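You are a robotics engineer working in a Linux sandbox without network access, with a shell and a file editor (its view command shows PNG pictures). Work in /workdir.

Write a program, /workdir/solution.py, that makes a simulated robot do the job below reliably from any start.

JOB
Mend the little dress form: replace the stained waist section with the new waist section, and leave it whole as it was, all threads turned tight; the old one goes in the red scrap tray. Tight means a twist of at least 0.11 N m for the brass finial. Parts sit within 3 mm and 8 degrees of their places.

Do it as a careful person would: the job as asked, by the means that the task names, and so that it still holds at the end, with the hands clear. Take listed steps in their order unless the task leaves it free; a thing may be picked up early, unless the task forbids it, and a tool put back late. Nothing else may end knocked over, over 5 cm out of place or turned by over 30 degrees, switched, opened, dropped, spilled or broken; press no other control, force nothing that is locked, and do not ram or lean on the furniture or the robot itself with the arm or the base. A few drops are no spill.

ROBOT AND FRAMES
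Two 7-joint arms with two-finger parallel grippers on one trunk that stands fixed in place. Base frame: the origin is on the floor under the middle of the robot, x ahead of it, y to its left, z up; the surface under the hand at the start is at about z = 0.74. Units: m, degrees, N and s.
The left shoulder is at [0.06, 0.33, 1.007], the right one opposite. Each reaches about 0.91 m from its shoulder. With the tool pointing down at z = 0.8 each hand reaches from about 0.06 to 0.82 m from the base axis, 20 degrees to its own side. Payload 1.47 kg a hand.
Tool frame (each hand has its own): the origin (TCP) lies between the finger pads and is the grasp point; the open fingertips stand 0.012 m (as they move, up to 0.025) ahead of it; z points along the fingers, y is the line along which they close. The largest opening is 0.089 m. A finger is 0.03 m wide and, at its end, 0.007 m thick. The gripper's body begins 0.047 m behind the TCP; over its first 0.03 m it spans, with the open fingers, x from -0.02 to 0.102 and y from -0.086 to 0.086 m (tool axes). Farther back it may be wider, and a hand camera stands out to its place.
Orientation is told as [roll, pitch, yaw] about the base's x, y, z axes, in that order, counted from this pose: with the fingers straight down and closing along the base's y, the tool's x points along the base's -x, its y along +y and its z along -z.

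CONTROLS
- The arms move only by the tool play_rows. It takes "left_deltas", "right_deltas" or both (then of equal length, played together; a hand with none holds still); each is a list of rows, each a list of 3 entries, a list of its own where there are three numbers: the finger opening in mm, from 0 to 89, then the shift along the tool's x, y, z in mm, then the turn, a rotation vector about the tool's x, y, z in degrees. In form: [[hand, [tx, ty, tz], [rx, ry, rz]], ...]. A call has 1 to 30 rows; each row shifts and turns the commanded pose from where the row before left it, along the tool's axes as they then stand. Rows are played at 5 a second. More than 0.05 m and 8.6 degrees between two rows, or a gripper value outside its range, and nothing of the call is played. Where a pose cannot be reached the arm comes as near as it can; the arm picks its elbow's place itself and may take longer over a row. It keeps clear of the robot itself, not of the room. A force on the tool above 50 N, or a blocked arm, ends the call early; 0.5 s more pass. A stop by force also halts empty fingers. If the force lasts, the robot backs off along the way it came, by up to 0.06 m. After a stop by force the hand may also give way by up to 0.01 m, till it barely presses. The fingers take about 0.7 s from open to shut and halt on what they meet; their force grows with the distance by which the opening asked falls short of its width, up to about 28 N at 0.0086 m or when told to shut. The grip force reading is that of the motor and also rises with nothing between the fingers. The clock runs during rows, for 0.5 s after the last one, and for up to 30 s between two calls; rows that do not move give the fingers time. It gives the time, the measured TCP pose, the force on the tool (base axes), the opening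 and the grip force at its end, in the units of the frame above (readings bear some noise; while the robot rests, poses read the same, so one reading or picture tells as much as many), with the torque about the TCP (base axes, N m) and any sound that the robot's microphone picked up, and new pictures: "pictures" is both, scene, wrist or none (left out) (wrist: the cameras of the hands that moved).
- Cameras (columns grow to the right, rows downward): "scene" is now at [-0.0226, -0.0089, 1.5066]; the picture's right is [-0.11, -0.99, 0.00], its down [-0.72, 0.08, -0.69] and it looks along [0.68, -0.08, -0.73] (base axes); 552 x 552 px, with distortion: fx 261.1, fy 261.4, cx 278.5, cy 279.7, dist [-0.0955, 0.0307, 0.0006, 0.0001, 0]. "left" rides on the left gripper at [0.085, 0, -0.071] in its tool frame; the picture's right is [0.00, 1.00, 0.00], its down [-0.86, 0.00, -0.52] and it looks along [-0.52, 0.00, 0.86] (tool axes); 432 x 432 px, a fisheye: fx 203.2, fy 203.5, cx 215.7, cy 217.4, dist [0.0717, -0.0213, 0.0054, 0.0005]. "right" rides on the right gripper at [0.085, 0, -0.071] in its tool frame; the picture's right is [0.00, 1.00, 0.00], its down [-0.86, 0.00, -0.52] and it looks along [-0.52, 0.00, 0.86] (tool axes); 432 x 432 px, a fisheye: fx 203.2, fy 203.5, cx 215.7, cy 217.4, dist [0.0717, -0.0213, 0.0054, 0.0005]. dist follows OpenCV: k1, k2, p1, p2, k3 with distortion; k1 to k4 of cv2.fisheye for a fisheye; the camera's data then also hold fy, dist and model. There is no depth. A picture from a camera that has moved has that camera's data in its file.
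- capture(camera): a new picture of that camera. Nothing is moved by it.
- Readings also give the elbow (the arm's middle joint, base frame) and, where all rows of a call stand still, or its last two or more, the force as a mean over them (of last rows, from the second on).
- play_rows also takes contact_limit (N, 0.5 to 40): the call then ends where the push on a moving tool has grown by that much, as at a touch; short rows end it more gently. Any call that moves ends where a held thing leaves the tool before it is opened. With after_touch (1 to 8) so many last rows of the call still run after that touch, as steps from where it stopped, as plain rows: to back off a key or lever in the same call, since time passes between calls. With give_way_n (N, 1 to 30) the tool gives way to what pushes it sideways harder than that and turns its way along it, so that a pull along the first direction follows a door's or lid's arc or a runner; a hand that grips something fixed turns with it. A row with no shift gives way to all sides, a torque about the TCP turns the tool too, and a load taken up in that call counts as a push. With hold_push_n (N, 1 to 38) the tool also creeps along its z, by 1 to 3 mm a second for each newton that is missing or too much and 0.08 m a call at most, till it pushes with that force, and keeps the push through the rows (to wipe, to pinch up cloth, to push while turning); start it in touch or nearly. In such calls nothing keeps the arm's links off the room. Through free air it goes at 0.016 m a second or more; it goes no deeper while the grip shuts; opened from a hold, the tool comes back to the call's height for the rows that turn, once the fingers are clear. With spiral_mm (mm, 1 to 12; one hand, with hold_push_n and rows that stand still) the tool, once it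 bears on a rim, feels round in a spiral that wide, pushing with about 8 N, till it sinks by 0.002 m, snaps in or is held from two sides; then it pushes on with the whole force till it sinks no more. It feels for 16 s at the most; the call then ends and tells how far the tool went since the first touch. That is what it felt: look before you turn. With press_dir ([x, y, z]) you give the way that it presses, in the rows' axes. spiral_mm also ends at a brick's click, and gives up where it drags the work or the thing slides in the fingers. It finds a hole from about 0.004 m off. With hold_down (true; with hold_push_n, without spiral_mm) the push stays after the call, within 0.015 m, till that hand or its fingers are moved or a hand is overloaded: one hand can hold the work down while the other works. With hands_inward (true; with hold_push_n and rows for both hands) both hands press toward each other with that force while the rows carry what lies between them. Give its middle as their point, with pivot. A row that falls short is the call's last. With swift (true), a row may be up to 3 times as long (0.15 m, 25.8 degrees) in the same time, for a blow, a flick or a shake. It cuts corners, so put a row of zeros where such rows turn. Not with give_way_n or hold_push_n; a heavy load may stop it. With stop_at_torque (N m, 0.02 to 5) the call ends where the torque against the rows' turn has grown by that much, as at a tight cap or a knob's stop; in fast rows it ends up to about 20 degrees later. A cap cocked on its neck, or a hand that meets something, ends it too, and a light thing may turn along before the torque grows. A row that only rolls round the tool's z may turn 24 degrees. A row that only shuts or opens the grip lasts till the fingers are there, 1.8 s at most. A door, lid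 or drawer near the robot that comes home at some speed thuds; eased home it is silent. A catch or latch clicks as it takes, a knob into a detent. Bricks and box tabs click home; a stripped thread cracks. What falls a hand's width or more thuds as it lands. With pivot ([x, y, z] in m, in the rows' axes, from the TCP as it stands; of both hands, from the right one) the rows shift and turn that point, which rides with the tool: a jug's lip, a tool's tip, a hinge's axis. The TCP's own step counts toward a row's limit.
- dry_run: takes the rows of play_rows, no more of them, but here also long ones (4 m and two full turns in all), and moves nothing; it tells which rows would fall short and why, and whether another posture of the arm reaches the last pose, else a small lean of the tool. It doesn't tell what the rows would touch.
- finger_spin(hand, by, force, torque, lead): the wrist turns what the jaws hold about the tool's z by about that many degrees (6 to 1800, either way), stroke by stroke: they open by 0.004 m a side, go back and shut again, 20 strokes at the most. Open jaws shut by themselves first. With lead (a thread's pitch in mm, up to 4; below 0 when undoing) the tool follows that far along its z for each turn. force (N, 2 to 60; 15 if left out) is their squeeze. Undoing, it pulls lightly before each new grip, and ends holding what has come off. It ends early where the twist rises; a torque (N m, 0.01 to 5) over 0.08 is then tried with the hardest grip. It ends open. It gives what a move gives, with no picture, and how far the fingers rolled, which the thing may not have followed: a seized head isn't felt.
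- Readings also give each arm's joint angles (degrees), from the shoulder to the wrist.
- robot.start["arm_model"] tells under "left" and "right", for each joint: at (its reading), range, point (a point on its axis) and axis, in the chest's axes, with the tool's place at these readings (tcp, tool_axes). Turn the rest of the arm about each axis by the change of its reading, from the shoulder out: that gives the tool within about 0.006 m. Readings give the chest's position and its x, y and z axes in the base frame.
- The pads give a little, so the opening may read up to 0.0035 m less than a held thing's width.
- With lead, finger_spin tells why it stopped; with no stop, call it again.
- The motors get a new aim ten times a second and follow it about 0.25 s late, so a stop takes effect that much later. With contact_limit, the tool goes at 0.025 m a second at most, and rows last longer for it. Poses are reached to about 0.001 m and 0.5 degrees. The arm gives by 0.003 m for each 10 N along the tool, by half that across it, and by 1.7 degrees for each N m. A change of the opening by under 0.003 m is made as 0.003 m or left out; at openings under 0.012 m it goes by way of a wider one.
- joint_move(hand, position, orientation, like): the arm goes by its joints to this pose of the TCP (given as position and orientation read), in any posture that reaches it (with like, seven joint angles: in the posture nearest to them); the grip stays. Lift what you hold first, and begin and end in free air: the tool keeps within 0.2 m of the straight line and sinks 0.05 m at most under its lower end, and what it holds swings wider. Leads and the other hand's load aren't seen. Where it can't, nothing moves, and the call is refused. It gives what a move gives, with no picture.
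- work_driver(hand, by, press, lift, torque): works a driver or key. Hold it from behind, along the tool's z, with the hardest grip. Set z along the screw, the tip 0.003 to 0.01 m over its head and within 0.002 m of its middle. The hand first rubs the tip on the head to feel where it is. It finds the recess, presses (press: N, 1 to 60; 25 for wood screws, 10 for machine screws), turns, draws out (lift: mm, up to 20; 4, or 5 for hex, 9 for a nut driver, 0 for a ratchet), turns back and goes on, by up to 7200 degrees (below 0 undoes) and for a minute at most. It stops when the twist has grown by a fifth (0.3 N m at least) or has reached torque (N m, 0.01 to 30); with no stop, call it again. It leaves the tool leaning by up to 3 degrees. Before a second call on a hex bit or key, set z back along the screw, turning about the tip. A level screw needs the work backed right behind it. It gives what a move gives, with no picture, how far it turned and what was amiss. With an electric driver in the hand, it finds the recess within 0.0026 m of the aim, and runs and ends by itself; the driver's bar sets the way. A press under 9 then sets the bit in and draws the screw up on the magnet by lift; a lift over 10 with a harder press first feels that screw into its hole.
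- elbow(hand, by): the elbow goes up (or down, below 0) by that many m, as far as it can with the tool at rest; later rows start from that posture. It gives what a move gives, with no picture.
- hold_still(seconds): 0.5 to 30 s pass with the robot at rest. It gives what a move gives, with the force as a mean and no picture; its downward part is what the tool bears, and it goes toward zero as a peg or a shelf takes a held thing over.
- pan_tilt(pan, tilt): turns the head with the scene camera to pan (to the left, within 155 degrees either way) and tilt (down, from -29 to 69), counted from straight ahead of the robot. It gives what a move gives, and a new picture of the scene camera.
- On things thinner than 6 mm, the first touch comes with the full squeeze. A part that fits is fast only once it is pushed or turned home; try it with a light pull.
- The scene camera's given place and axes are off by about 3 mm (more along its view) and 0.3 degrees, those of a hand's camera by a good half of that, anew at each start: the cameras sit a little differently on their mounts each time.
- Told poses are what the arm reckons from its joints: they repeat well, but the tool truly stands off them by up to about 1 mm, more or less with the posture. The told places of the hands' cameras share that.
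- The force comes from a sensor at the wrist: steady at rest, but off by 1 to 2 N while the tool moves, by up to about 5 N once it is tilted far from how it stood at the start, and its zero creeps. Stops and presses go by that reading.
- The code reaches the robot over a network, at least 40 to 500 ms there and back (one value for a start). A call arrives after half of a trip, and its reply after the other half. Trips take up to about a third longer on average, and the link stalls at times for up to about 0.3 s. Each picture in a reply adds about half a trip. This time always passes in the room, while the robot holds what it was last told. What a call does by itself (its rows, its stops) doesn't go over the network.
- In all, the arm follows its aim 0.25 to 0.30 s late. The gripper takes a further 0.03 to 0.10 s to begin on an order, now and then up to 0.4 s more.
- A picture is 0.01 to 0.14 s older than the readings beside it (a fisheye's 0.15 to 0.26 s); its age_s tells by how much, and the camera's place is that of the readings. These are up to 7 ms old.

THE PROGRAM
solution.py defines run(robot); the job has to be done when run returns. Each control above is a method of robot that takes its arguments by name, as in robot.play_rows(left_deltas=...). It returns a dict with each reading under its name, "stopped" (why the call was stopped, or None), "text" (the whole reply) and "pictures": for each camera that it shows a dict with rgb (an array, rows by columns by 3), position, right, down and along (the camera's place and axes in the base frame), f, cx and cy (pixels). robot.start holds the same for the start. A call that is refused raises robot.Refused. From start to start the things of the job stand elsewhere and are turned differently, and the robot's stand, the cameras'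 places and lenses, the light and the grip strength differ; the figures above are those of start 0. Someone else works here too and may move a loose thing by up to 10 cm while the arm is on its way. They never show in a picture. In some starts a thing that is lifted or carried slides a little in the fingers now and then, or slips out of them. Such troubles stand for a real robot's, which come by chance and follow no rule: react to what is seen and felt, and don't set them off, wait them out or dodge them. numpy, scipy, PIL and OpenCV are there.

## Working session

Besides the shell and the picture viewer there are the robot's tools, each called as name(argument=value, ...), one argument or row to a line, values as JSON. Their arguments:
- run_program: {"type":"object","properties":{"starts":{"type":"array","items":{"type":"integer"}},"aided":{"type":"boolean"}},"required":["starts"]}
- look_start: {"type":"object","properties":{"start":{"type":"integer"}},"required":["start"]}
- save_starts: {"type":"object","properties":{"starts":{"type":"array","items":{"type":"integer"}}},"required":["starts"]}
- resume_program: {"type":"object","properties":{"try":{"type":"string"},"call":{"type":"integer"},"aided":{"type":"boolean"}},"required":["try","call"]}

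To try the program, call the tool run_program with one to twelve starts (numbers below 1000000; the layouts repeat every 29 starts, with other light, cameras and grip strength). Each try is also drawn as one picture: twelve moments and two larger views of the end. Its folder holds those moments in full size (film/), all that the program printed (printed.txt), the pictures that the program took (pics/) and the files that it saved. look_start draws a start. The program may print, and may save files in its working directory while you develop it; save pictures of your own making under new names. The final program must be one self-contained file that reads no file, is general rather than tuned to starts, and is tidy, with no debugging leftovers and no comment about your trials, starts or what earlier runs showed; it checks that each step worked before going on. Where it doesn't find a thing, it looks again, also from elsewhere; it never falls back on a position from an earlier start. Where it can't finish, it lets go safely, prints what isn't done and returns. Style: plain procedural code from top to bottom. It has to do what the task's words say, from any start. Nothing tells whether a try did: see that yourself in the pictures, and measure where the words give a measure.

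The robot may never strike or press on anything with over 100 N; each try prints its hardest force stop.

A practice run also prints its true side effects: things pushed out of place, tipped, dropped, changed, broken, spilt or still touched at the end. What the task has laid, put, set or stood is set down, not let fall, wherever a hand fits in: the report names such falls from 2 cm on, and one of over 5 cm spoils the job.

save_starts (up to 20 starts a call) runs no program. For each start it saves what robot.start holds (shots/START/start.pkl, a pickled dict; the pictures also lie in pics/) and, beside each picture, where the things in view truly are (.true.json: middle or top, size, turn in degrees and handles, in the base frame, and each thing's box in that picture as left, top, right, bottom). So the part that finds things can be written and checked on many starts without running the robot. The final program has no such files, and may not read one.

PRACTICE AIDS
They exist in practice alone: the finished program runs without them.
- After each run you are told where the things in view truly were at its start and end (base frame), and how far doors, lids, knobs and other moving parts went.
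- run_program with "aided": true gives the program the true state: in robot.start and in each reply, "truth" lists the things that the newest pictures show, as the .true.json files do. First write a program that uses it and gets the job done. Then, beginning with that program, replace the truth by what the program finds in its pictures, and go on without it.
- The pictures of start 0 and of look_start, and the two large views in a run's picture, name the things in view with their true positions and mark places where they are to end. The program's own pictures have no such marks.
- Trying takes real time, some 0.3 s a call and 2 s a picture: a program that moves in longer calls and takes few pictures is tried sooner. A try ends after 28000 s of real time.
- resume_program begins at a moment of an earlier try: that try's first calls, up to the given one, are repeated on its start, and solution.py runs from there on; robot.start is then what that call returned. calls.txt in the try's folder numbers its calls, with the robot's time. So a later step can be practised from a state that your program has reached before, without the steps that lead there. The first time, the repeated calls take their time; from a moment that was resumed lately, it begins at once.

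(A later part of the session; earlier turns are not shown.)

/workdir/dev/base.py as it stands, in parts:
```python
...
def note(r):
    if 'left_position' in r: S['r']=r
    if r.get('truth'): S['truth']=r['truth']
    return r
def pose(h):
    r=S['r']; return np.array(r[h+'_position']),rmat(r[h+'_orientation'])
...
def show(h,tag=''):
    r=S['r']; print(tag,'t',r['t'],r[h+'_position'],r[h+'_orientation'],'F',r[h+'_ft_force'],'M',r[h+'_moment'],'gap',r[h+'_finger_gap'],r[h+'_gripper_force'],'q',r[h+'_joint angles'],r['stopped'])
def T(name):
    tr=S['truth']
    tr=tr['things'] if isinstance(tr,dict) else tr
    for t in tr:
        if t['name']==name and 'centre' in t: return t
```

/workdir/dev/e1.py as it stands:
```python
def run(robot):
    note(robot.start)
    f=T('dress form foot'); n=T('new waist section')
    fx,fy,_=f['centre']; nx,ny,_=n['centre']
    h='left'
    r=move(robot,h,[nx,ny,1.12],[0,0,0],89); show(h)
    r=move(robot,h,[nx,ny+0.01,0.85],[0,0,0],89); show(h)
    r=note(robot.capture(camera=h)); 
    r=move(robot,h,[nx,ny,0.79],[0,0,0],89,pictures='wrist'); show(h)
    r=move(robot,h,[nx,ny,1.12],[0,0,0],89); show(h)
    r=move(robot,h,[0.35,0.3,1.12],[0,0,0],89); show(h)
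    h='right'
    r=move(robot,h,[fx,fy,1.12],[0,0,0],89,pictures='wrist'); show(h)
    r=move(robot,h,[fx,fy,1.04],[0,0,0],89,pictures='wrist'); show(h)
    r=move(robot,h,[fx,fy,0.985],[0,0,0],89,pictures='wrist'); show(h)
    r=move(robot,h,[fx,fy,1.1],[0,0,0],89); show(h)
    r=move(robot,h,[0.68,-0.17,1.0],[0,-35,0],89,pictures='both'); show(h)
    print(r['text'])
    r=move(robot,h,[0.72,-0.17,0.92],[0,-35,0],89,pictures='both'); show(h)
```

View /tmp/a.png

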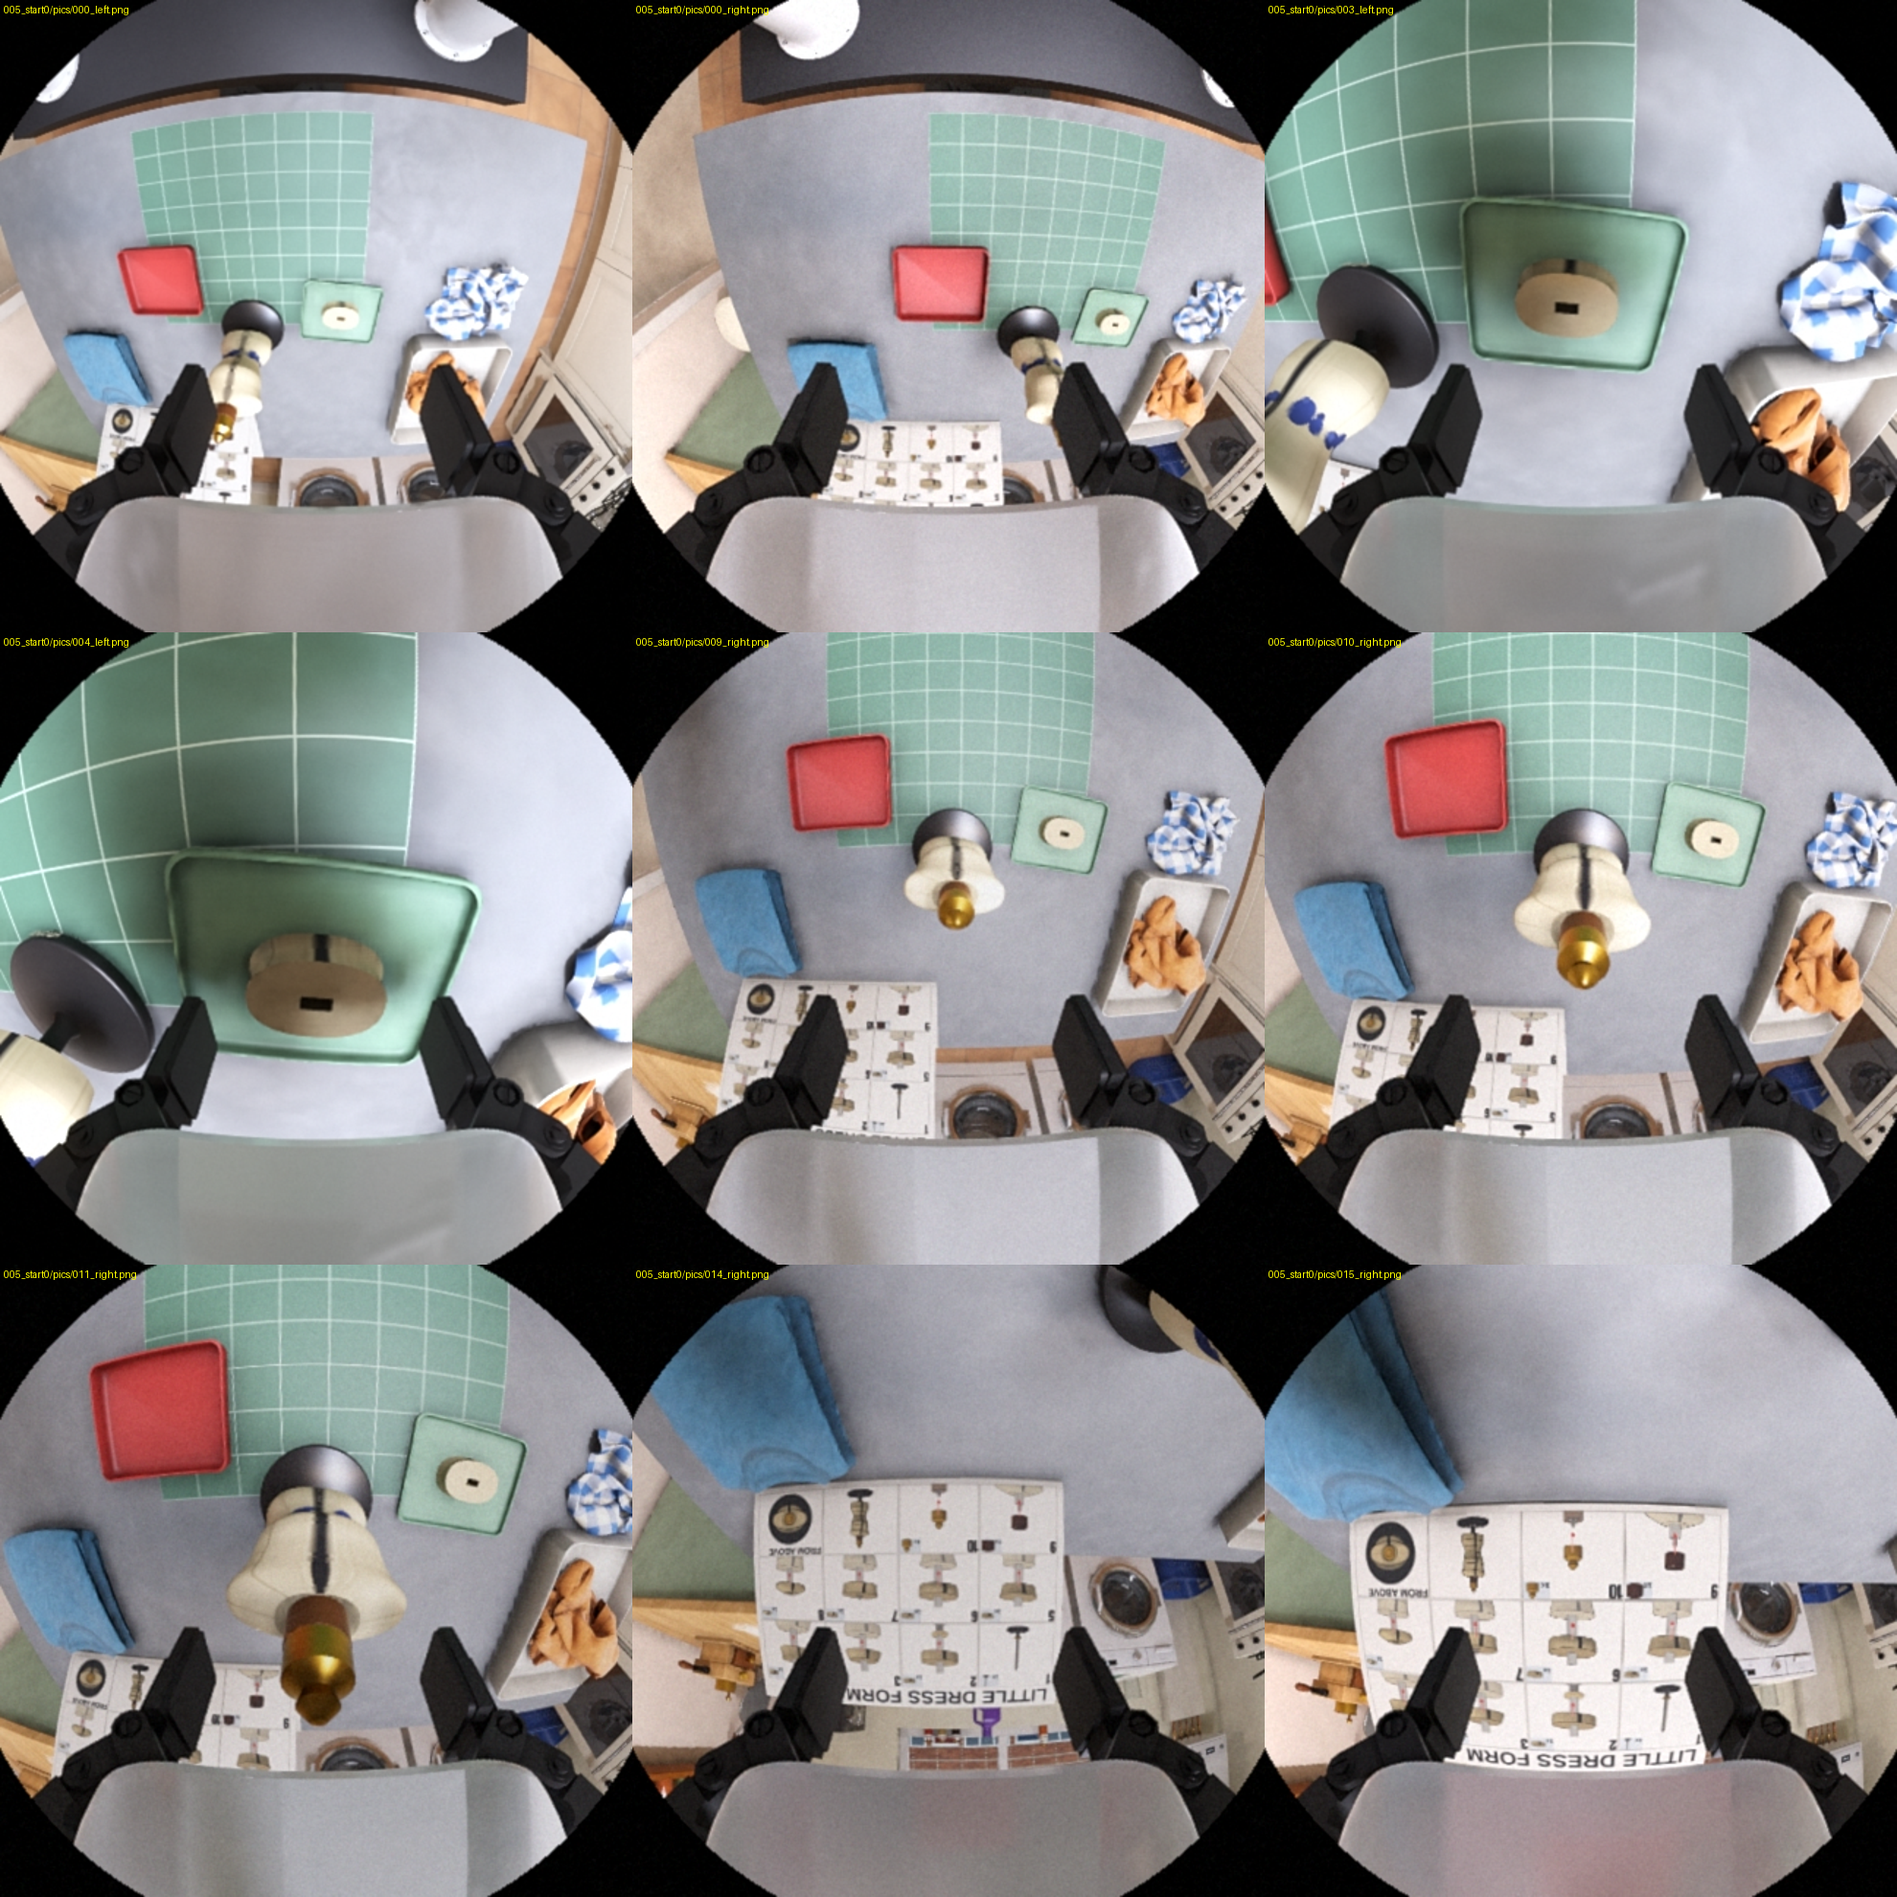

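```bash
cd /workdir; python3 -c "
from PIL import Image
a=Image.open('runs/005_start0/pics/015_right.png').crop((50,155,330,350)).rotate(180).resize((1400,975),Image.BICUBIC)
b=Image.open('runs/005_start0/pics/004_left.png').crop((156,190,276,290)).resize((720,600),Image.BICUBIC)
c=Image.open('runs/005_start0/pics/011_right.png').crop((156,200,276,330)).resize((600,650),Image.BICUBIC)
W=Image.new('RGB',(1400,1630));W.paste(a,(0,0));W.paste(b,(0,980));W.paste(c,(740,980));W.save('/tmp/a.png')
"
```

```text
(no output)
```

View /tmp/a.png

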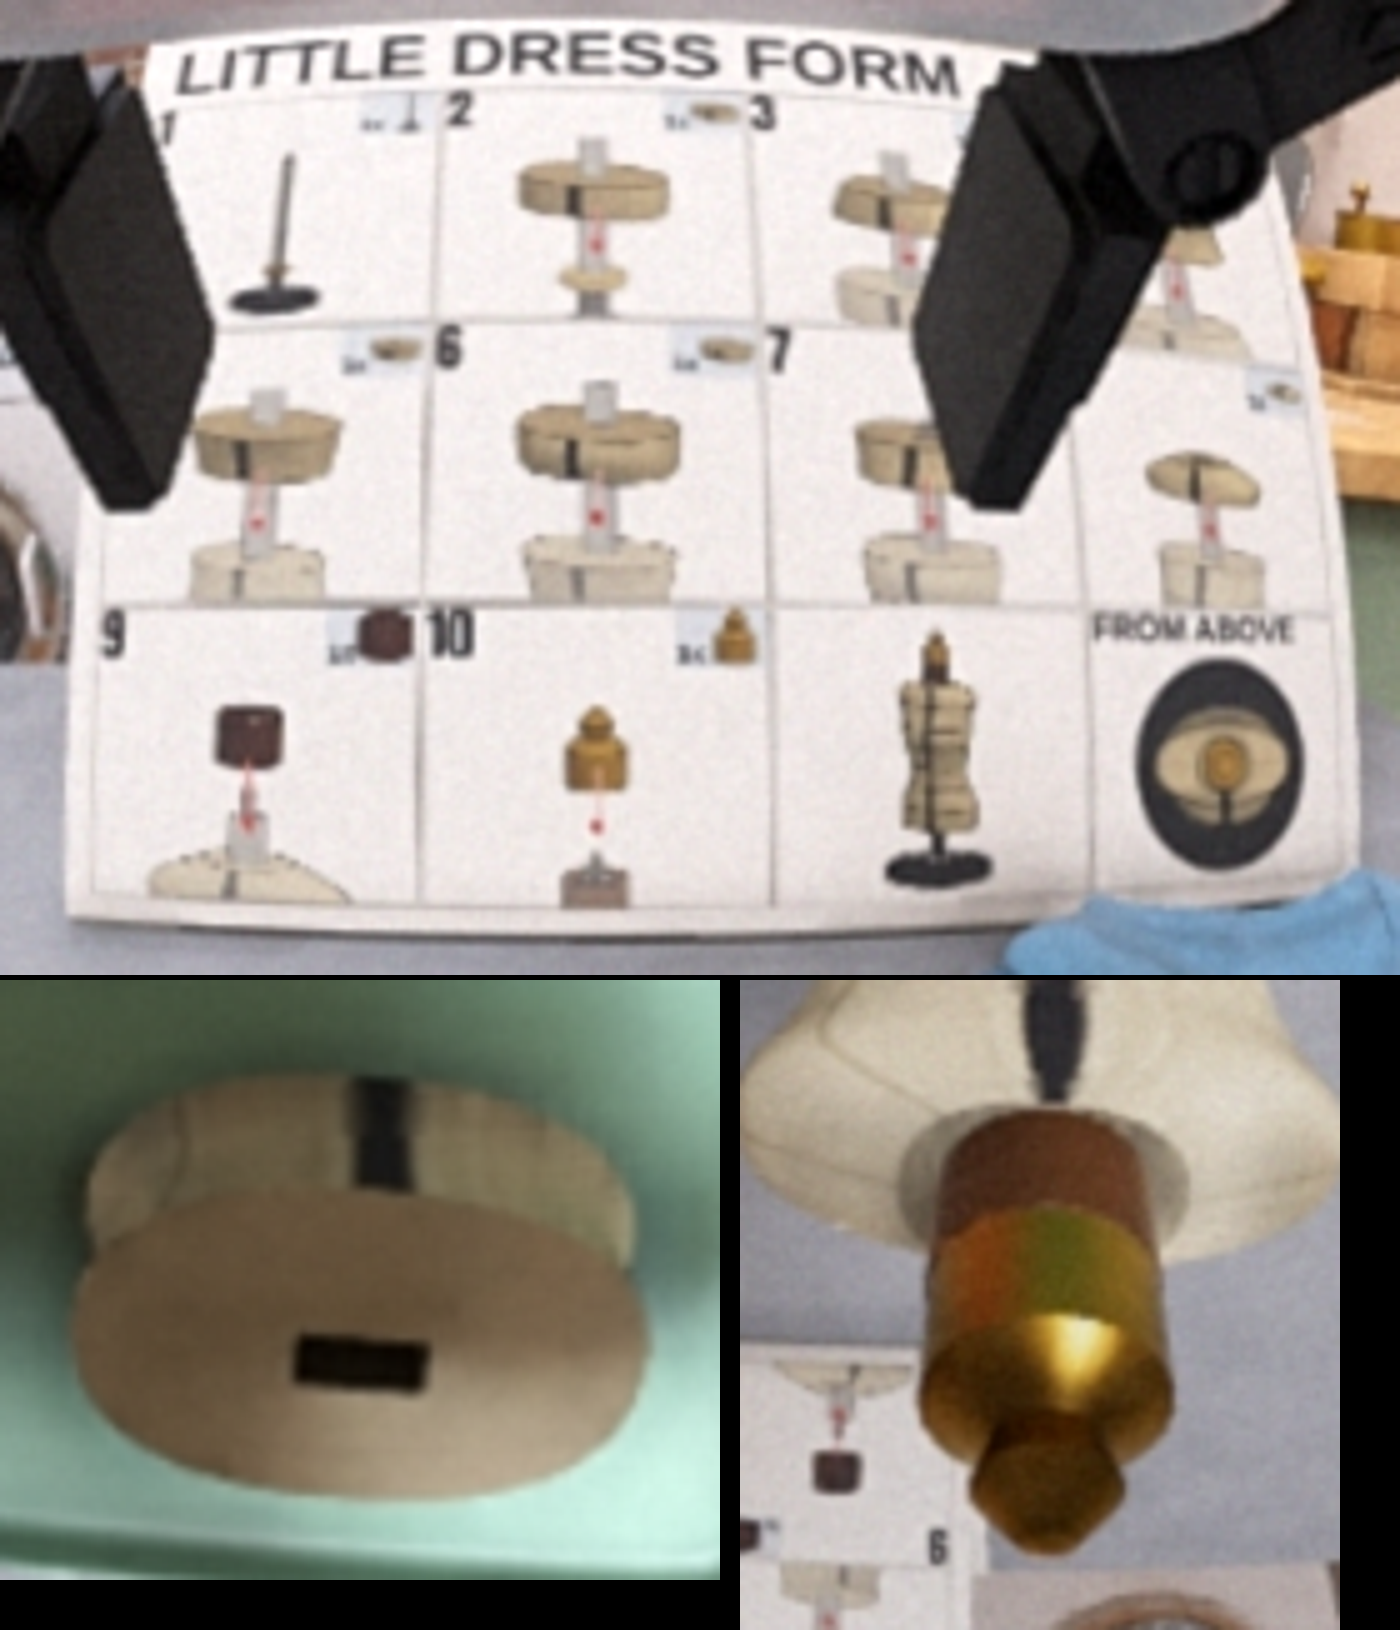

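View /workdir/runs/005_start0/film.png

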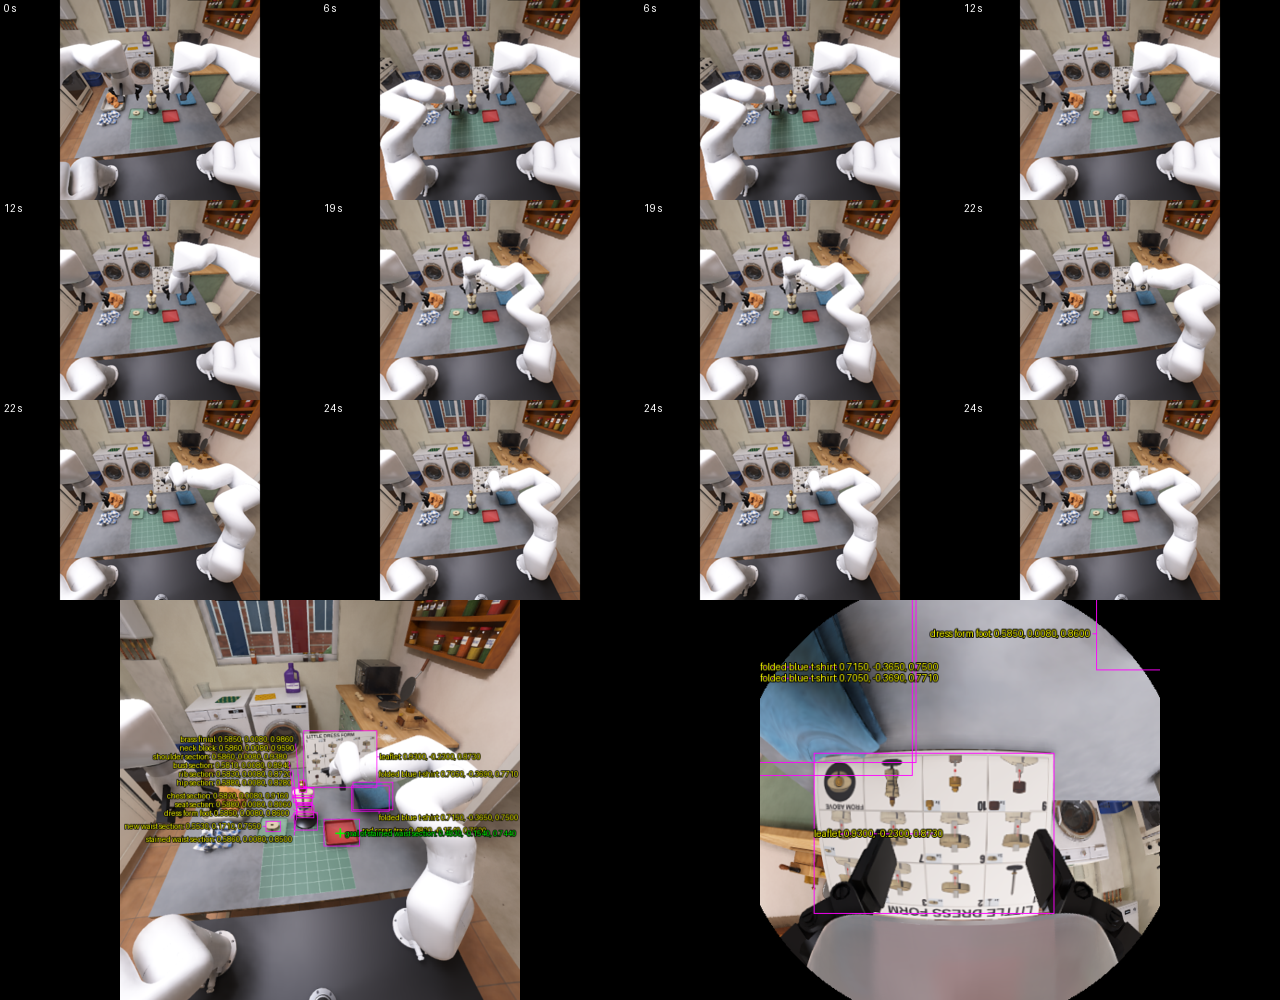

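```bash
cd /workdir; cat > dev/geo.py <<'EOF'
import numpy as np, cv2, json, pickle
def project(c,P):
    P=np.asarray(P,float); d=P-np.asarray(c['position'])
    x=d@np.asarray(c['right']); y=d@np.asarray(c['down']); z=d@np.asarray(c['along'])
    k=c['dist']
    if c['model']=='fisheye':
        r=np.hypot(x,y)+1e-12; t=np.arctan2(r,z); t2=t*t
        s=t*(1+t2*(k[0]+t2*(k[1]+t2*(k[2]+t2*k[3]))))/r
        return np.stack([c['cx']+c['f']*x*s,c['cy']+c['fy']*y*s],-1)
    x=x/z;y=y/z;r2=x*x+y*y;s=1+r2*(k[0]+r2*(k[1]+r2*k[4]))
    return np.stack([c['cx']+c['f']*(x*s+2*k[2]*x*y+k[3]*(r2+2*x*x)),c['cy']+c['fy']*(y*s+k[2]*(r2+2*y*y)+2*k[3]*x*y)],-1)
def ortho(c,z,x0,x1,y0,y1,res):
    xs=np.arange(x1,x0,-res); ys=np.arange(y1,y0,-res)
    X,Y=np.meshgrid(xs,ys,indexing='ij')
    uv=project(c,np.stack([X,Y,np.full_like(X,z)],-1)).astype(np.float32)
    return cv2.remap(c['rgb'],uv[...,0],uv[...,1],cv2.INTER_CUBIC)
def load(path):
    c=json.load(open(path.replace('.png','.json'))); c['rgb']=cv2.imread(path)[...,::-1].copy()
    for k in ('position','right','down','along','dist'): c[k]=np.array(c[k])
    return c
EOF
cat > /tmp/s.py <<'EOF'
import sys; sys.path.insert(0,'/workdir/dev')
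from geo import *
L={}
ims=[]
for s in range(29):
    D={}
    for c in ('scene','left','right'):
        for t in json.load(open(f'shots/{s}/pics/000_{c}.true.json'))['things']:
            if 'centre' in t: D[t['name']]=t
    L[s]=D
    print(s,' | '.join(f"{k[:9]} {D[k]['centre'][0]:.3f} {D[k]['centre'][1]:.3f} {D[k]['yaw']:.0f}" for k in ('dress form foot','new waist section','green spares tray','red scrap tray') if k in D),[k for k in D if 'section' not in k and k not in ('dress form foot','neck block','brass finial','green spares tray','red scrap tray')])
    c=load(f'shots/{s}/pics/000_left.png')
    o=ortho(c,0.74,0.1,0.95,-0.5,0.65,0.003)
    cv2.putText(o,str(s),(5,20),0,0.7,(255,255,0),2)
    ims.append(o)
pickle.dump(L,open('dev/layouts.pkl','wb'))
ims.append(ims[0]*0)
cv2.imwrite('/tmp/a.png',np.vstack([np.hstack(ims[i*5:i*5+5]) for i in range(6)])[...,::-1])
EOF
python3 /tmp/s.py
```

```text
0 dress for 0.585 0.008 -95 | new waist 0.553 0.171 -96 | green spa 0.553 0.171 -96 | red scrap 0.483 -0.154 -91 []
1 dress for 0.559 0.029 -111 | new waist 0.575 0.193 -89 | red scrap 0.482 -0.175 -105 []
2 dress for 0.471 -0.019 -79 | new waist 0.562 0.165 -91 | green spa 0.562 0.165 -91 | red scrap 0.523 -0.198 -104 []
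3 dress for 0.500 0.088 -73 | new waist 0.623 0.264 -86 []
4 dress for 0.618 0.129 -100 | new waist 0.567 0.309 -89 []
5 dress for 0.519 0.140 -101 | new waist 0.581 0.300 -91 | green spa 0.581 0.300 -91 []
6 dress for 0.634 0.175 -132 | new waist 0.545 0.349 -87 []
7 dress for 0.664 0.090 -104 | new waist 0.530 0.262 -84 | green spa 0.530 0.262 -84 []
8 dress for 0.513 0.011 -75 | new waist 0.574 0.205 -102 | red scrap 0.501 -0.170 -94 []
9 dress for 0.654 0.174 -74 | new waist 0.650 0.346 -100 []
10 dress for 0.584 0.136 -94 | new waist 0.633 0.311 -100 []
11 dress for 0.665 -0.023 -74 | new waist 0.580 0.143 -86 | red scrap 0.486 -0.202 -109 []
12 dress for 0.646 0.121 -53 | new waist 0.540 0.312 -84 []
13 dress for 0.499 0.154 -87 | new waist 0.538 0.352 -106 []
14 dress for 0.602 0.111 -68 | new waist 0.540 0.283 -83 []
15 dress for 0.720 0.172 -112 | new waist 0.588 0.337 -90 | red scrap 0.525 0.049 -108 []
16 dress for 0.637 0.109 -89 | new waist 0.538 0.271 -86 []
17 dress for 0.662 0.176 -80 | new waist 0.533 0.365 -91 []
18 dress for 0.620 0.170 -129 | new waist 0.593 0.346 -86 []
19 dress for 0.661 0.148 -103 | new waist 0.652 0.340 -58 []
20 dress for 0.677 0.121 -53 | new waist 0.661 0.308 -82 []
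21 dress for 0.515 0.076 -74 | new waist 0.533 0.246 -92 []
22 dress for 0.587 0.051 -86 | new waist 0.570 0.219 -65 []
23 dress for 0.476 -0.019 -63 | new waist 0.529 0.159 -92 []
24 dress for 0.600 0.116 -112 | new waist 0.659 0.310 -94 []
25 dress for 0.615 -0.043 -85 | new waist 0.548 0.131 -112 | green spa 0.547 0.131 -112 []
26 dress for 0.604 0.017 -97 | new waist 0.578 0.176 -91 | red scrap 0.488 -0.147 -85 []
27 dress for 0.610 0.105 -78 | new waist 0.614 0.302 -94 []
28 dress for 0.576 0.020 -98 | new waist 0.602 0.198 -101 []
```

View /tmp/a.png

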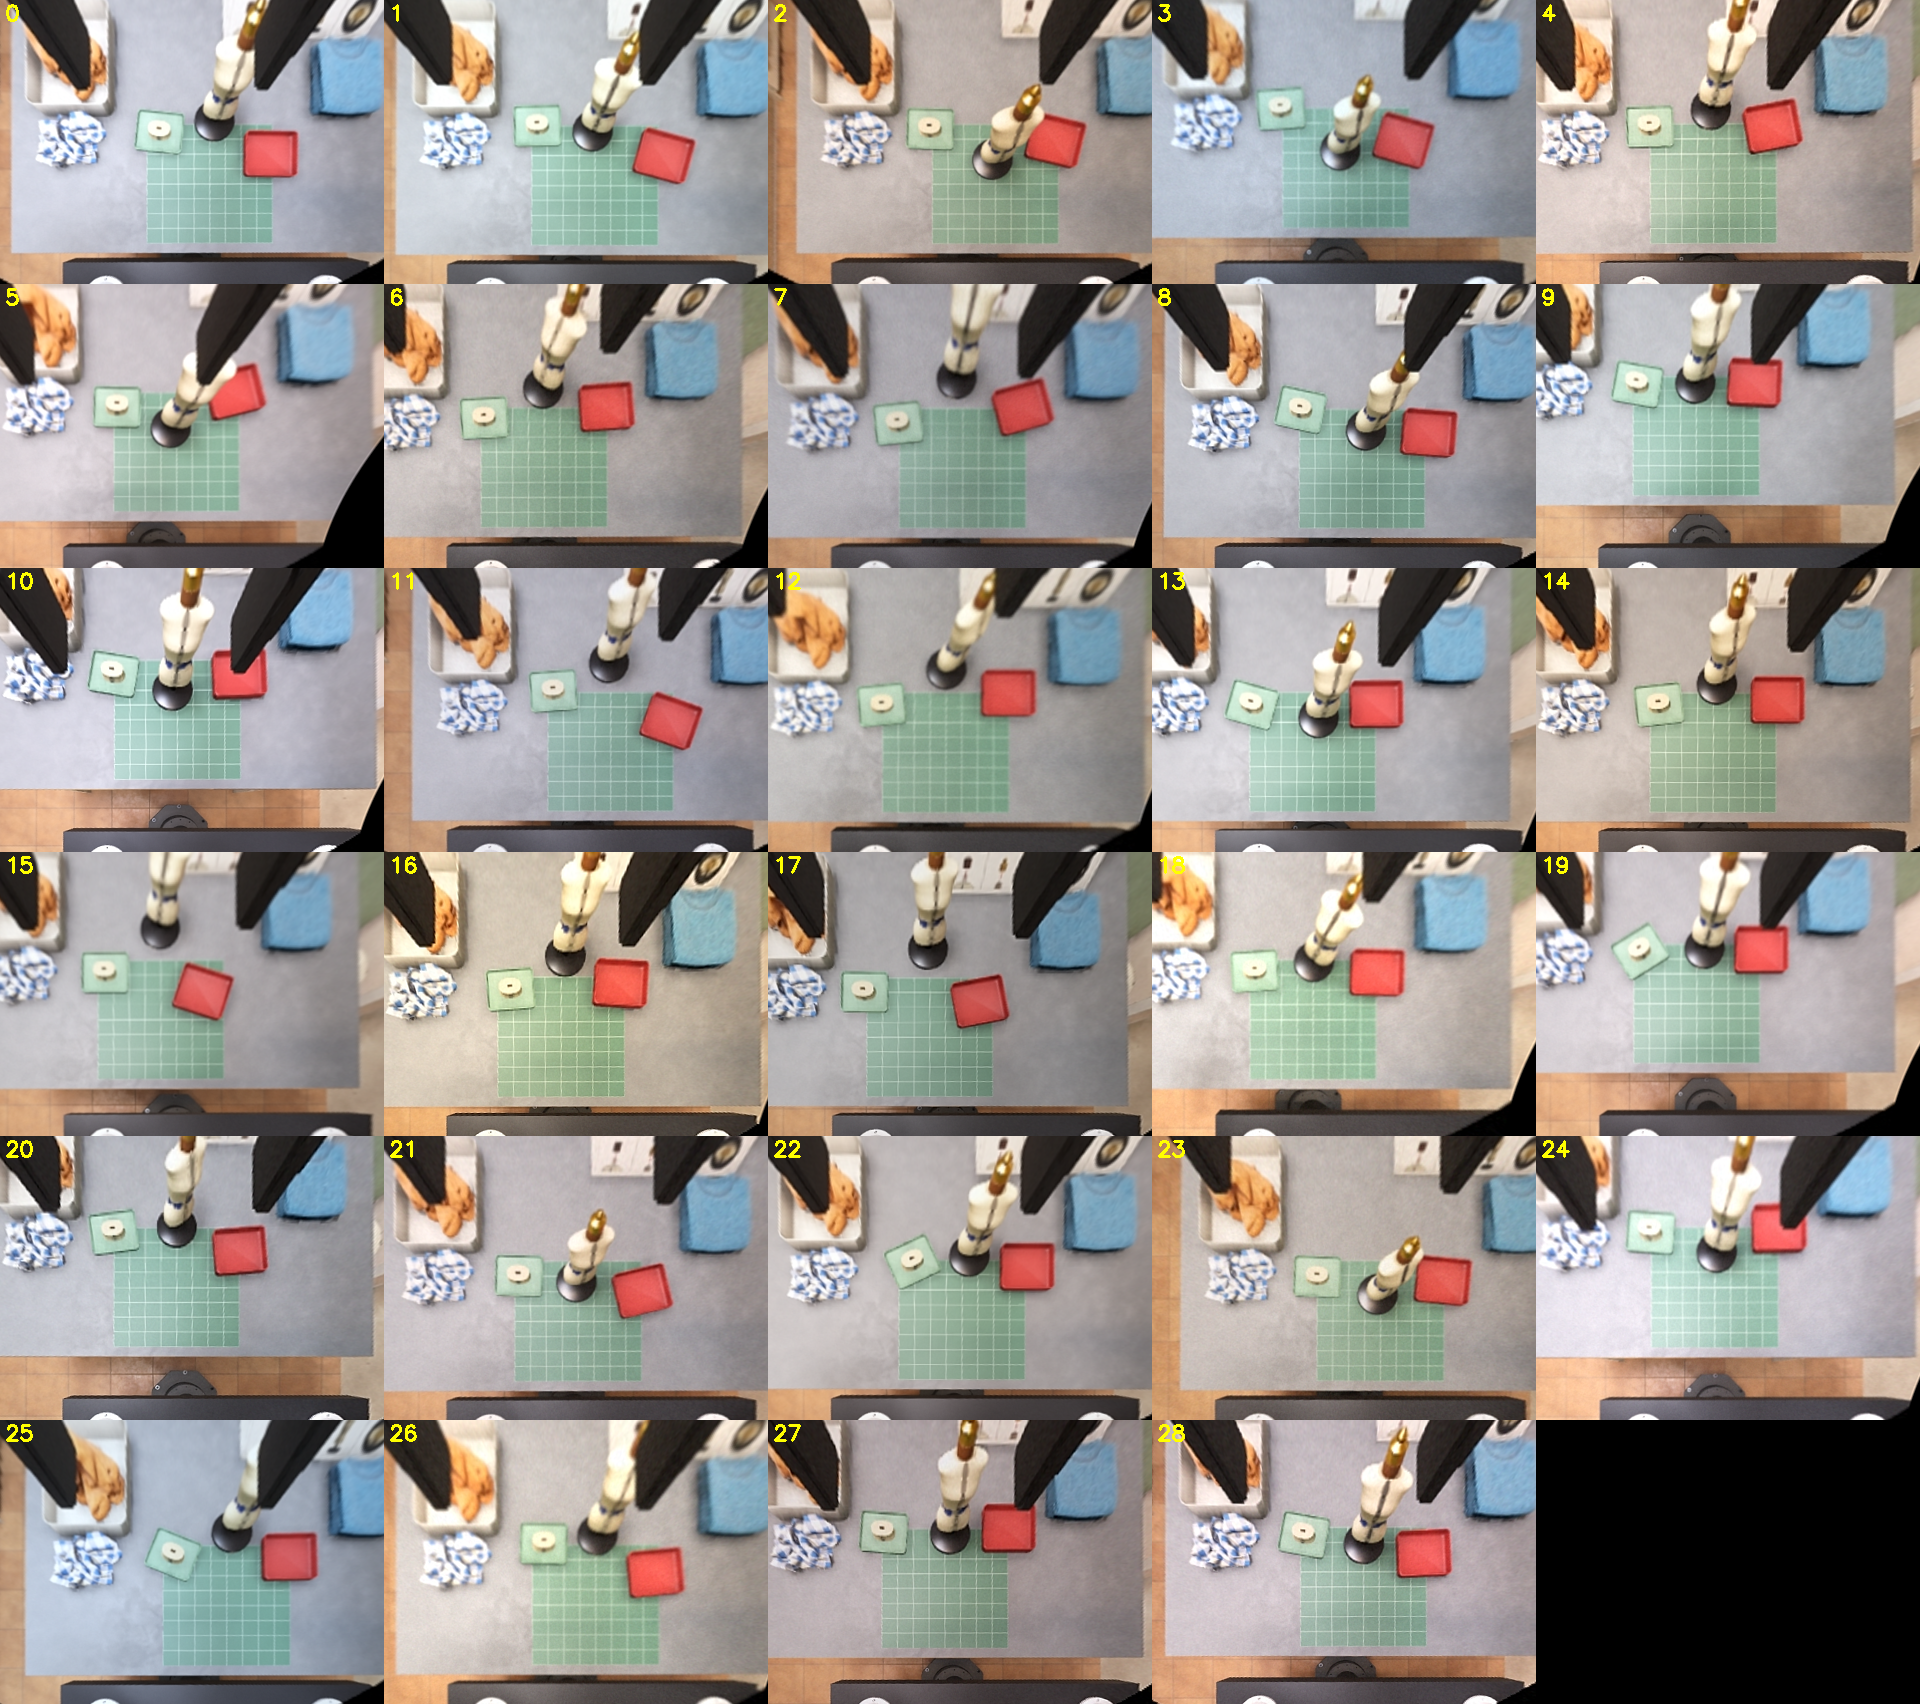

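```bash
cd /workdir; cat > dev/kin.py <<'EOF'
import numpy as np, pickle
from scipy.spatial.transform import Rotation as Rot
from scipy.optimize import least_squares
AM=pickle.load(open('/workdir/shots/0/start.pkl','rb'))['arm_model']
CH=np.array([0,0,1.007])
def rot(a,t):
    K=np.array([[0,-a[2],a[1]],[a[2],0,-a[0]],[-a[1],a[0],0]])
    return np.eye(3)+np.sin(t)*K+(1-np.cos(t))*K@K
def fk(h,q):
    m=AM[h]; R=np.eye(3); t=np.zeros(3); pts=[]; axs=[]
    for i in range(7):
        a=np.array(m['axis'][i]); a=a/np.linalg.norm(a); p=np.array(m['point'][i])
        pts.append(R@p+t+CH); axs.append(R@a)
        Ri=rot(a,np.radians(q[i]-m['at'][i]))
        t=t+R@(p-Ri@p); R=R@Ri
    return R@np.array(m['tcp'])+t+CH, R@np.array(m['tool_axes']).T, np.array(pts), np.array(axs)
def frame(phi,th):
    f,t=np.radians([phi,th])
    z=np.array([np.cos(f)*np.sin(t),np.sin(f)*np.sin(t),-np.cos(t)]); x=np.array([np.cos(f)*np.cos(t),np.sin(f)*np.cos(t),np.sin(t)])
    return np.stack([x,np.cross(z,x),z],1)
def ik(h,p,R,q0,iters=60):
    q=np.array(q0,float); rng=np.array(AM[h]['range'])
    for it in range(iters):
        P,Q,pts,axs=fk(h,q)
        e=np.r_[p-P,0.3*Rot.from_matrix(R@Q.T).as_rotvec()]
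        if np.linalg.norm(e)<2e-4: break
        J=np.vstack([np.cross(axs,P-pts).T,0.3*axs.T])
        dq=J.T@np.linalg.solve(J@J.T+1e-4*np.eye(6),e)
        dq*=min(1,0.2/np.abs(dq).max())
        q=np.clip(q+np.degrees(dq),rng[:,0]+1,rng[:,1]-1)
    return q,np.linalg.norm(e)
def track(h,q,a,b,n=12):
    a=np.array(a,float);b=np.array(b,float);w=0
    for s in np.linspace(0,1,n+1)[1:]:
        c=a+(b-a)*s
        q,e=ik(h,c[:3],frame(c[3],c[4]),q); w=max(w,e)
    return q,w
def home(h):
    m=AM[h]; return np.array(m['at']), np.r_[np.array(m['tcp'])+CH,-180 if h=='left' else 180,0]
EOF
cat > /tmp/s.py <<'EOF'
import sys; sys.path.insert(0,'/workdir/dev')
from kin import *
np.set_printoptions(precision=0,suppress=True,linewidth=200)
L=pickle.load(open('dev/layouts.pkl','rb'))
TH=70
for s in range(29):
    f=L[s]['dress form foot']; x,y,_=f['centre']; yaw=f['yaw']
    out=f'{s:2d} {x:.3f} {y:.3f} {yaw:.0f} '
    for h in ('left','right'):
        q,a=home(h); sg=1 if h=='left' else -1
        m=[0.42,0.2*sg,1.05,-60*sg,40]
        q,e=track(h,q,a,m)
        phi=yaw if h=='left' else yaw+180
        b=[x,y,1.01,phi,TH]; q1,e1=track(h,q,m,b)
        c=[x,y,0.855,phi,TH]; q2,e2=track(h,q1,b,c)
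        b=[x,y,1.0,-90*sg,0]; q3,e3=track(h,q,m,b)
        out+=f'| {h[0]} side {max(e1,e2)*1000:3.0f} {q1} top {e3*1000:3.0f} q4 {q3[3]:.0f}'
    print(out)
EOF
python3 /tmp/s.py
```

```text
 0 0.585 0.008 -95 | l side   0 [  56.   35.  -58.  101.   97.   96. -122.] top   0 q4 72| r side   0 [  65.   29.  -59.  109.  101.   81. -120.] top   0 q4 68
 1 0.559 0.029 -111 | l side   0 [ 144.  -45. -118.   95.   34.   68. -107.] top   0 q4 83| r side   0 [  89.   17.  -68.  122.  111.   55. -122.] top   0 q4 72
 2 0.471 -0.019 -79 | l side   0 [ 118.  -41.  -78.  135.   74.   12. -123.] top   0 q4 96| r side   0 [ 125.  -20. -105.  123.   61.   60. -121.] top   0 q4 102
 3 0.500 0.088 -73 | l side   0 [  97.  -44.  -74.  142.   58.   18. -114.] top   0 q4 105| r side   0 [  66.   32.  -54.  103.   94.   93. -123.] top   0 q4 75
 4 0.618 0.129 -100 | l side   0 [ 135.  -47. -119.   91.   32.   69. -106.] top   0 q4 80| r side   0 [  62.   35.  -44.   94.  108.   64. -113.] top  34 q4 19
 5 0.519 0.140 -101 | l side   0 [ 113.  -36. -105.  116.   39.   66. -114.] top   0 q4 107| r side   0 [  82.   22.  -52.  113.  111.   54. -120.] top   0 q4 52
 6 0.634 0.175 -132 | l side  29 [ 167.  -79. -111.   18.    1.  126. -100.] top   0 q4 79| r side   0 [  73.   38.  -39.   87.  131.   19. -113.] top  66 q4 30
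 7 0.664 0.090 -104 | l side   0 [  25.   53.  -47.   66.   97.  113. -117.] top   0 q4 56| r side   0 [  56.   38.  -44.   90.  108.   65. -111.] top  45 q4 28
 8 0.513 0.011 -75 | l side   0 [ 116.  -37.  -82.  132.   74.   17. -123.] top   0 q4 92| r side   0 [  63.   30.  -60.  107.   90.  100. -126.] top   0 q4 88
 9 0.654 0.174 -74 | l side   0 [ 123.  -37. -113.  108.   50.   45. -110.] top   0 q4 72| r side   0 [ 32.  70. -35.  30. 102.  89. -95.] top  78 q4 17
10 0.584 0.136 -94 | l side   0 [ 124.  -39. -112.  107.   41.   61. -111.] top   0 q4 91| r side   0 [  64.   34.  -45.   97.  105.   68. -114.] top  18 q4 24
11 0.665 -0.023 -74 | l side   0 [  59.   37.  -54.   98.  110.   72. -113.] top  18 q4 21| r side   0 [  28.   55.  -43.   61.   98.  108. -113.] top   0 q4 27
12 0.646 0.121 -53 | l side   0 [ 121.  -37.  -96.  119.   85.    9. -130.] top   0 q4 69| r side  54 [  23.   84. -108.   13.  174.  115.  -89.] top  47 q4 27
13 0.499 0.154 -87 | l side   0 [  91.  -37.  -85.  132.   44.   50. -113.] top   0 q4 112| r side   0 [  76.   26.  -50.  108.  103.   69. -119.] top   0 q4 54
14 0.602 0.111 -68 | l side   0 [ 114.  -32.  -97.  123.   68.   29. -119.] top   0 q4 83| r side   0 [  41.   53.  -41.   64.   98.  101. -112.] top  16 q4 25
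15 0.720 0.172 -112 | l side  35 [  6.  80. -85.  29. 152. 132. -99.] top   0 q4 24| r side   0 [ 51.  52. -35.  65. 109.  48. -98.] top 117 q4 16
16 0.637 0.109 -89 | l side   0 [ 134.  -42. -118.   99.   42.   55. -107.] top   0 q4 71| r side   0 [  51.   43.  -43.   82.  103.   80. -111.] top  36 q4 27
17 0.662 0.176 -80 | l side   0 [ 127.  -41. -117.  101.   43.   52. -107.] top   0 q4 69| r side   0 [ 38.  62. -36.  46. 102.  83. -99.] top  81 q4 32
18 0.620 0.170 -129 | l side   7 [ 167.  -79. -110.   18.    2.  124.  -98.] top   0 q4 83| r side   0 [  74.   35.  -40.   92.  130.   22. -115.] top  54 q4 22
19 0.661 0.148 -103 | l side   0 [ 143.  -57. -122.   72.   25.   79. -102.] top   0 q4 66| r side   0 [  56.   42.  -39.   82.  108.   60. -107.] top  67 q4 22
20 0.677 0.121 -53 | l side   0 [ 131.  -33. -108.  113.   84.   16. -126.] top   0 q4 55| r side  81 [  25.   85. -108.   19.  174.  117.  -90.] top  61 q4 34
21 0.515 0.076 -74 | l side   0 [ 101.  -40.  -78.  137.   62.   21. -116.] top   0 q4 101| r side   0 [  64.   33.  -54.  101.   94.   94. -123.] top   0 q4 74
22 0.587 0.051 -86 | l side   0 [ 132.  -33. -112.  113.   56.   45. -114.] top   0 q4 79| r side   0 [  57.   35.  -52.   98.   99.   88. -119.] top   0 q4 56
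23 0.476 -0.019 -63 | l side   0 [130. -64. -75. 145.  44. -31. -98.] top   0 q4 95| r side   0 [  59.   31.  -60.  105.   82.  111. -133.] top   0 q4 101
24 0.600 0.116 -112 | l side   0 [ 142.  -52. -120.   81.   26.   81. -105.] top   0 q4 84| r side   0 [  72.   28.  -47.  105.  115.   48. -116.] top  17 q4 24
25 0.615 -0.043 -85 | l side   0 [  61.   36.  -56.  100.  105.   82. -116.] top   0 q4 42| r side   0 [  46.   38.  -54.   94.   96.  100. -121.] top   0 q4 68
26 0.604 0.017 -97 | l side   0 [  50.   39.  -55.   94.   97.  100. -121.] top   0 q4 67| r side   0 [  62.   30.  -56.  106.  102.   79. -119.] top   0 q4 59
27 0.610 0.105 -78 | l side   0 [ 124.  -32. -109.  115.   58.   42. -114.] top   0 q4 80| r side   0 [  48.   46.  -43.   77.  100.   92. -113.] top  18 q4 28
28 0.576 0.020 -98 | l side   0 [ 141.  -39. -116.  104.   44.   54. -109.] top   0 q4 77| r side   0 [  70.   26.  -60.  113.  102.   75. -120.] top   0 q4 69
```

```bash
cd /workdir; cat >> dev/base.py <<'EOF'
def frame(phi,th):
    f,t=np.radians([phi,th])
    z=np.array([np.cos(f)*np.sin(t),np.sin(f)*np.sin(t),-np.cos(t)]); x=np.array([np.cos(f)*np.cos(t),np.sin(f)*np.cos(t),np.sin(t)])
    return np.stack([x,np.cross(z,x),z],1)
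def angles(h):
    p,R=pose(h); y=R[:,1]
    phi=np.degrees(np.arctan2(y[0],-y[1]))
    if h=='left' and phi>150: phi-=360
    if h=='right' and phi<-150: phi+=360
    u=np.array([np.cos(np.radians(phi)),np.sin(np.radians(phi)),0])
    return phi,np.degrees(np.arctan2(R[:,2]@u,-R[2,2]))
def go(robot,h,p,phi,th,gap,step=0.04,turn=7.5,**kw):
    p0,Ra=pose(h); f0,t0=angles(h); p=np.array(p,float)
    n=int(max(1,np.ceil(np.linalg.norm(p-p0)/step),np.ceil(np.hypot(phi-f0,th-t0)/turn)))
    rows=[];P=p0;R=Ra
    for i in range(1,n+1):
        P1=p0+(p-p0)*i/n; R1=frame(f0+(phi-f0)*i/n,t0+(th-t0)*i/n)
        rows.append([float(gap),(R.T@(P1-P)*1000).tolist(),Rot.from_matrix(R.T@R1).as_rotvec(degrees=True).tolist()])
        P,R=P1,R1
    for i in range(0,len(rows),30):
        r=note(robot.play_rows(**{h+'_deltas':rows[i:i+30]},**kw))
        if r['stopped']: print('STOP',r['stopped']); break
    return r
def grip(robot,h,gap,n=2,**kw):
    return note(robot.play_rows(**{h+'_deltas':[[float(gap),[0,0,0],[0,0,0]]]*n},**kw))
def ahead(gap): return 0.012+np.sqrt(0.055**2-(0.035465-(0.0889-gap)/2)**2)-0.042039
def extra(r):
    print('   ',[l for l in r['text'].split('\n') if not l.startswith(('left_','right_','chest','head','t:'))], r['stopped'])
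def tr(*names):
    for n in names:
        t=T(n)
        if t: print('   truth',n,t['centre'],t['yaw'],t['tilt'],t['foot_top_z'])
EOF
cat > dev/e2.py <<'EOF'
def run(robot):
    note(robot.start)
    f=T('brass finial'); fx,fy,_=f['centre']
    go(robot,'left',[0.35,0.35,1.1],-180,0,89); show('left')
    h='right'
    go(robot,h,[fx,fy,1.06],90,0,50); show(h)
    go(robot,h,[fx,fy,0.996],90,0,50,pictures='wrist'); show(h)
    for i in range(5):
        r=note(robot.finger_spin(hand=h,by=-360,lead=-1.0)); show(h); extra(r); print({k:v for k,v in r.items() if k not in ('text','truth','pictures') and not k.startswith(('left_','right_'))})
        note(robot.capture(camera=h)); tr('brass finial','dress form foot','neck block')
        if r[h+'_gripper_force']>3: break
EOF
cat dev/base.py dev/e2.py > solution.py
```

```text
(no output)
```

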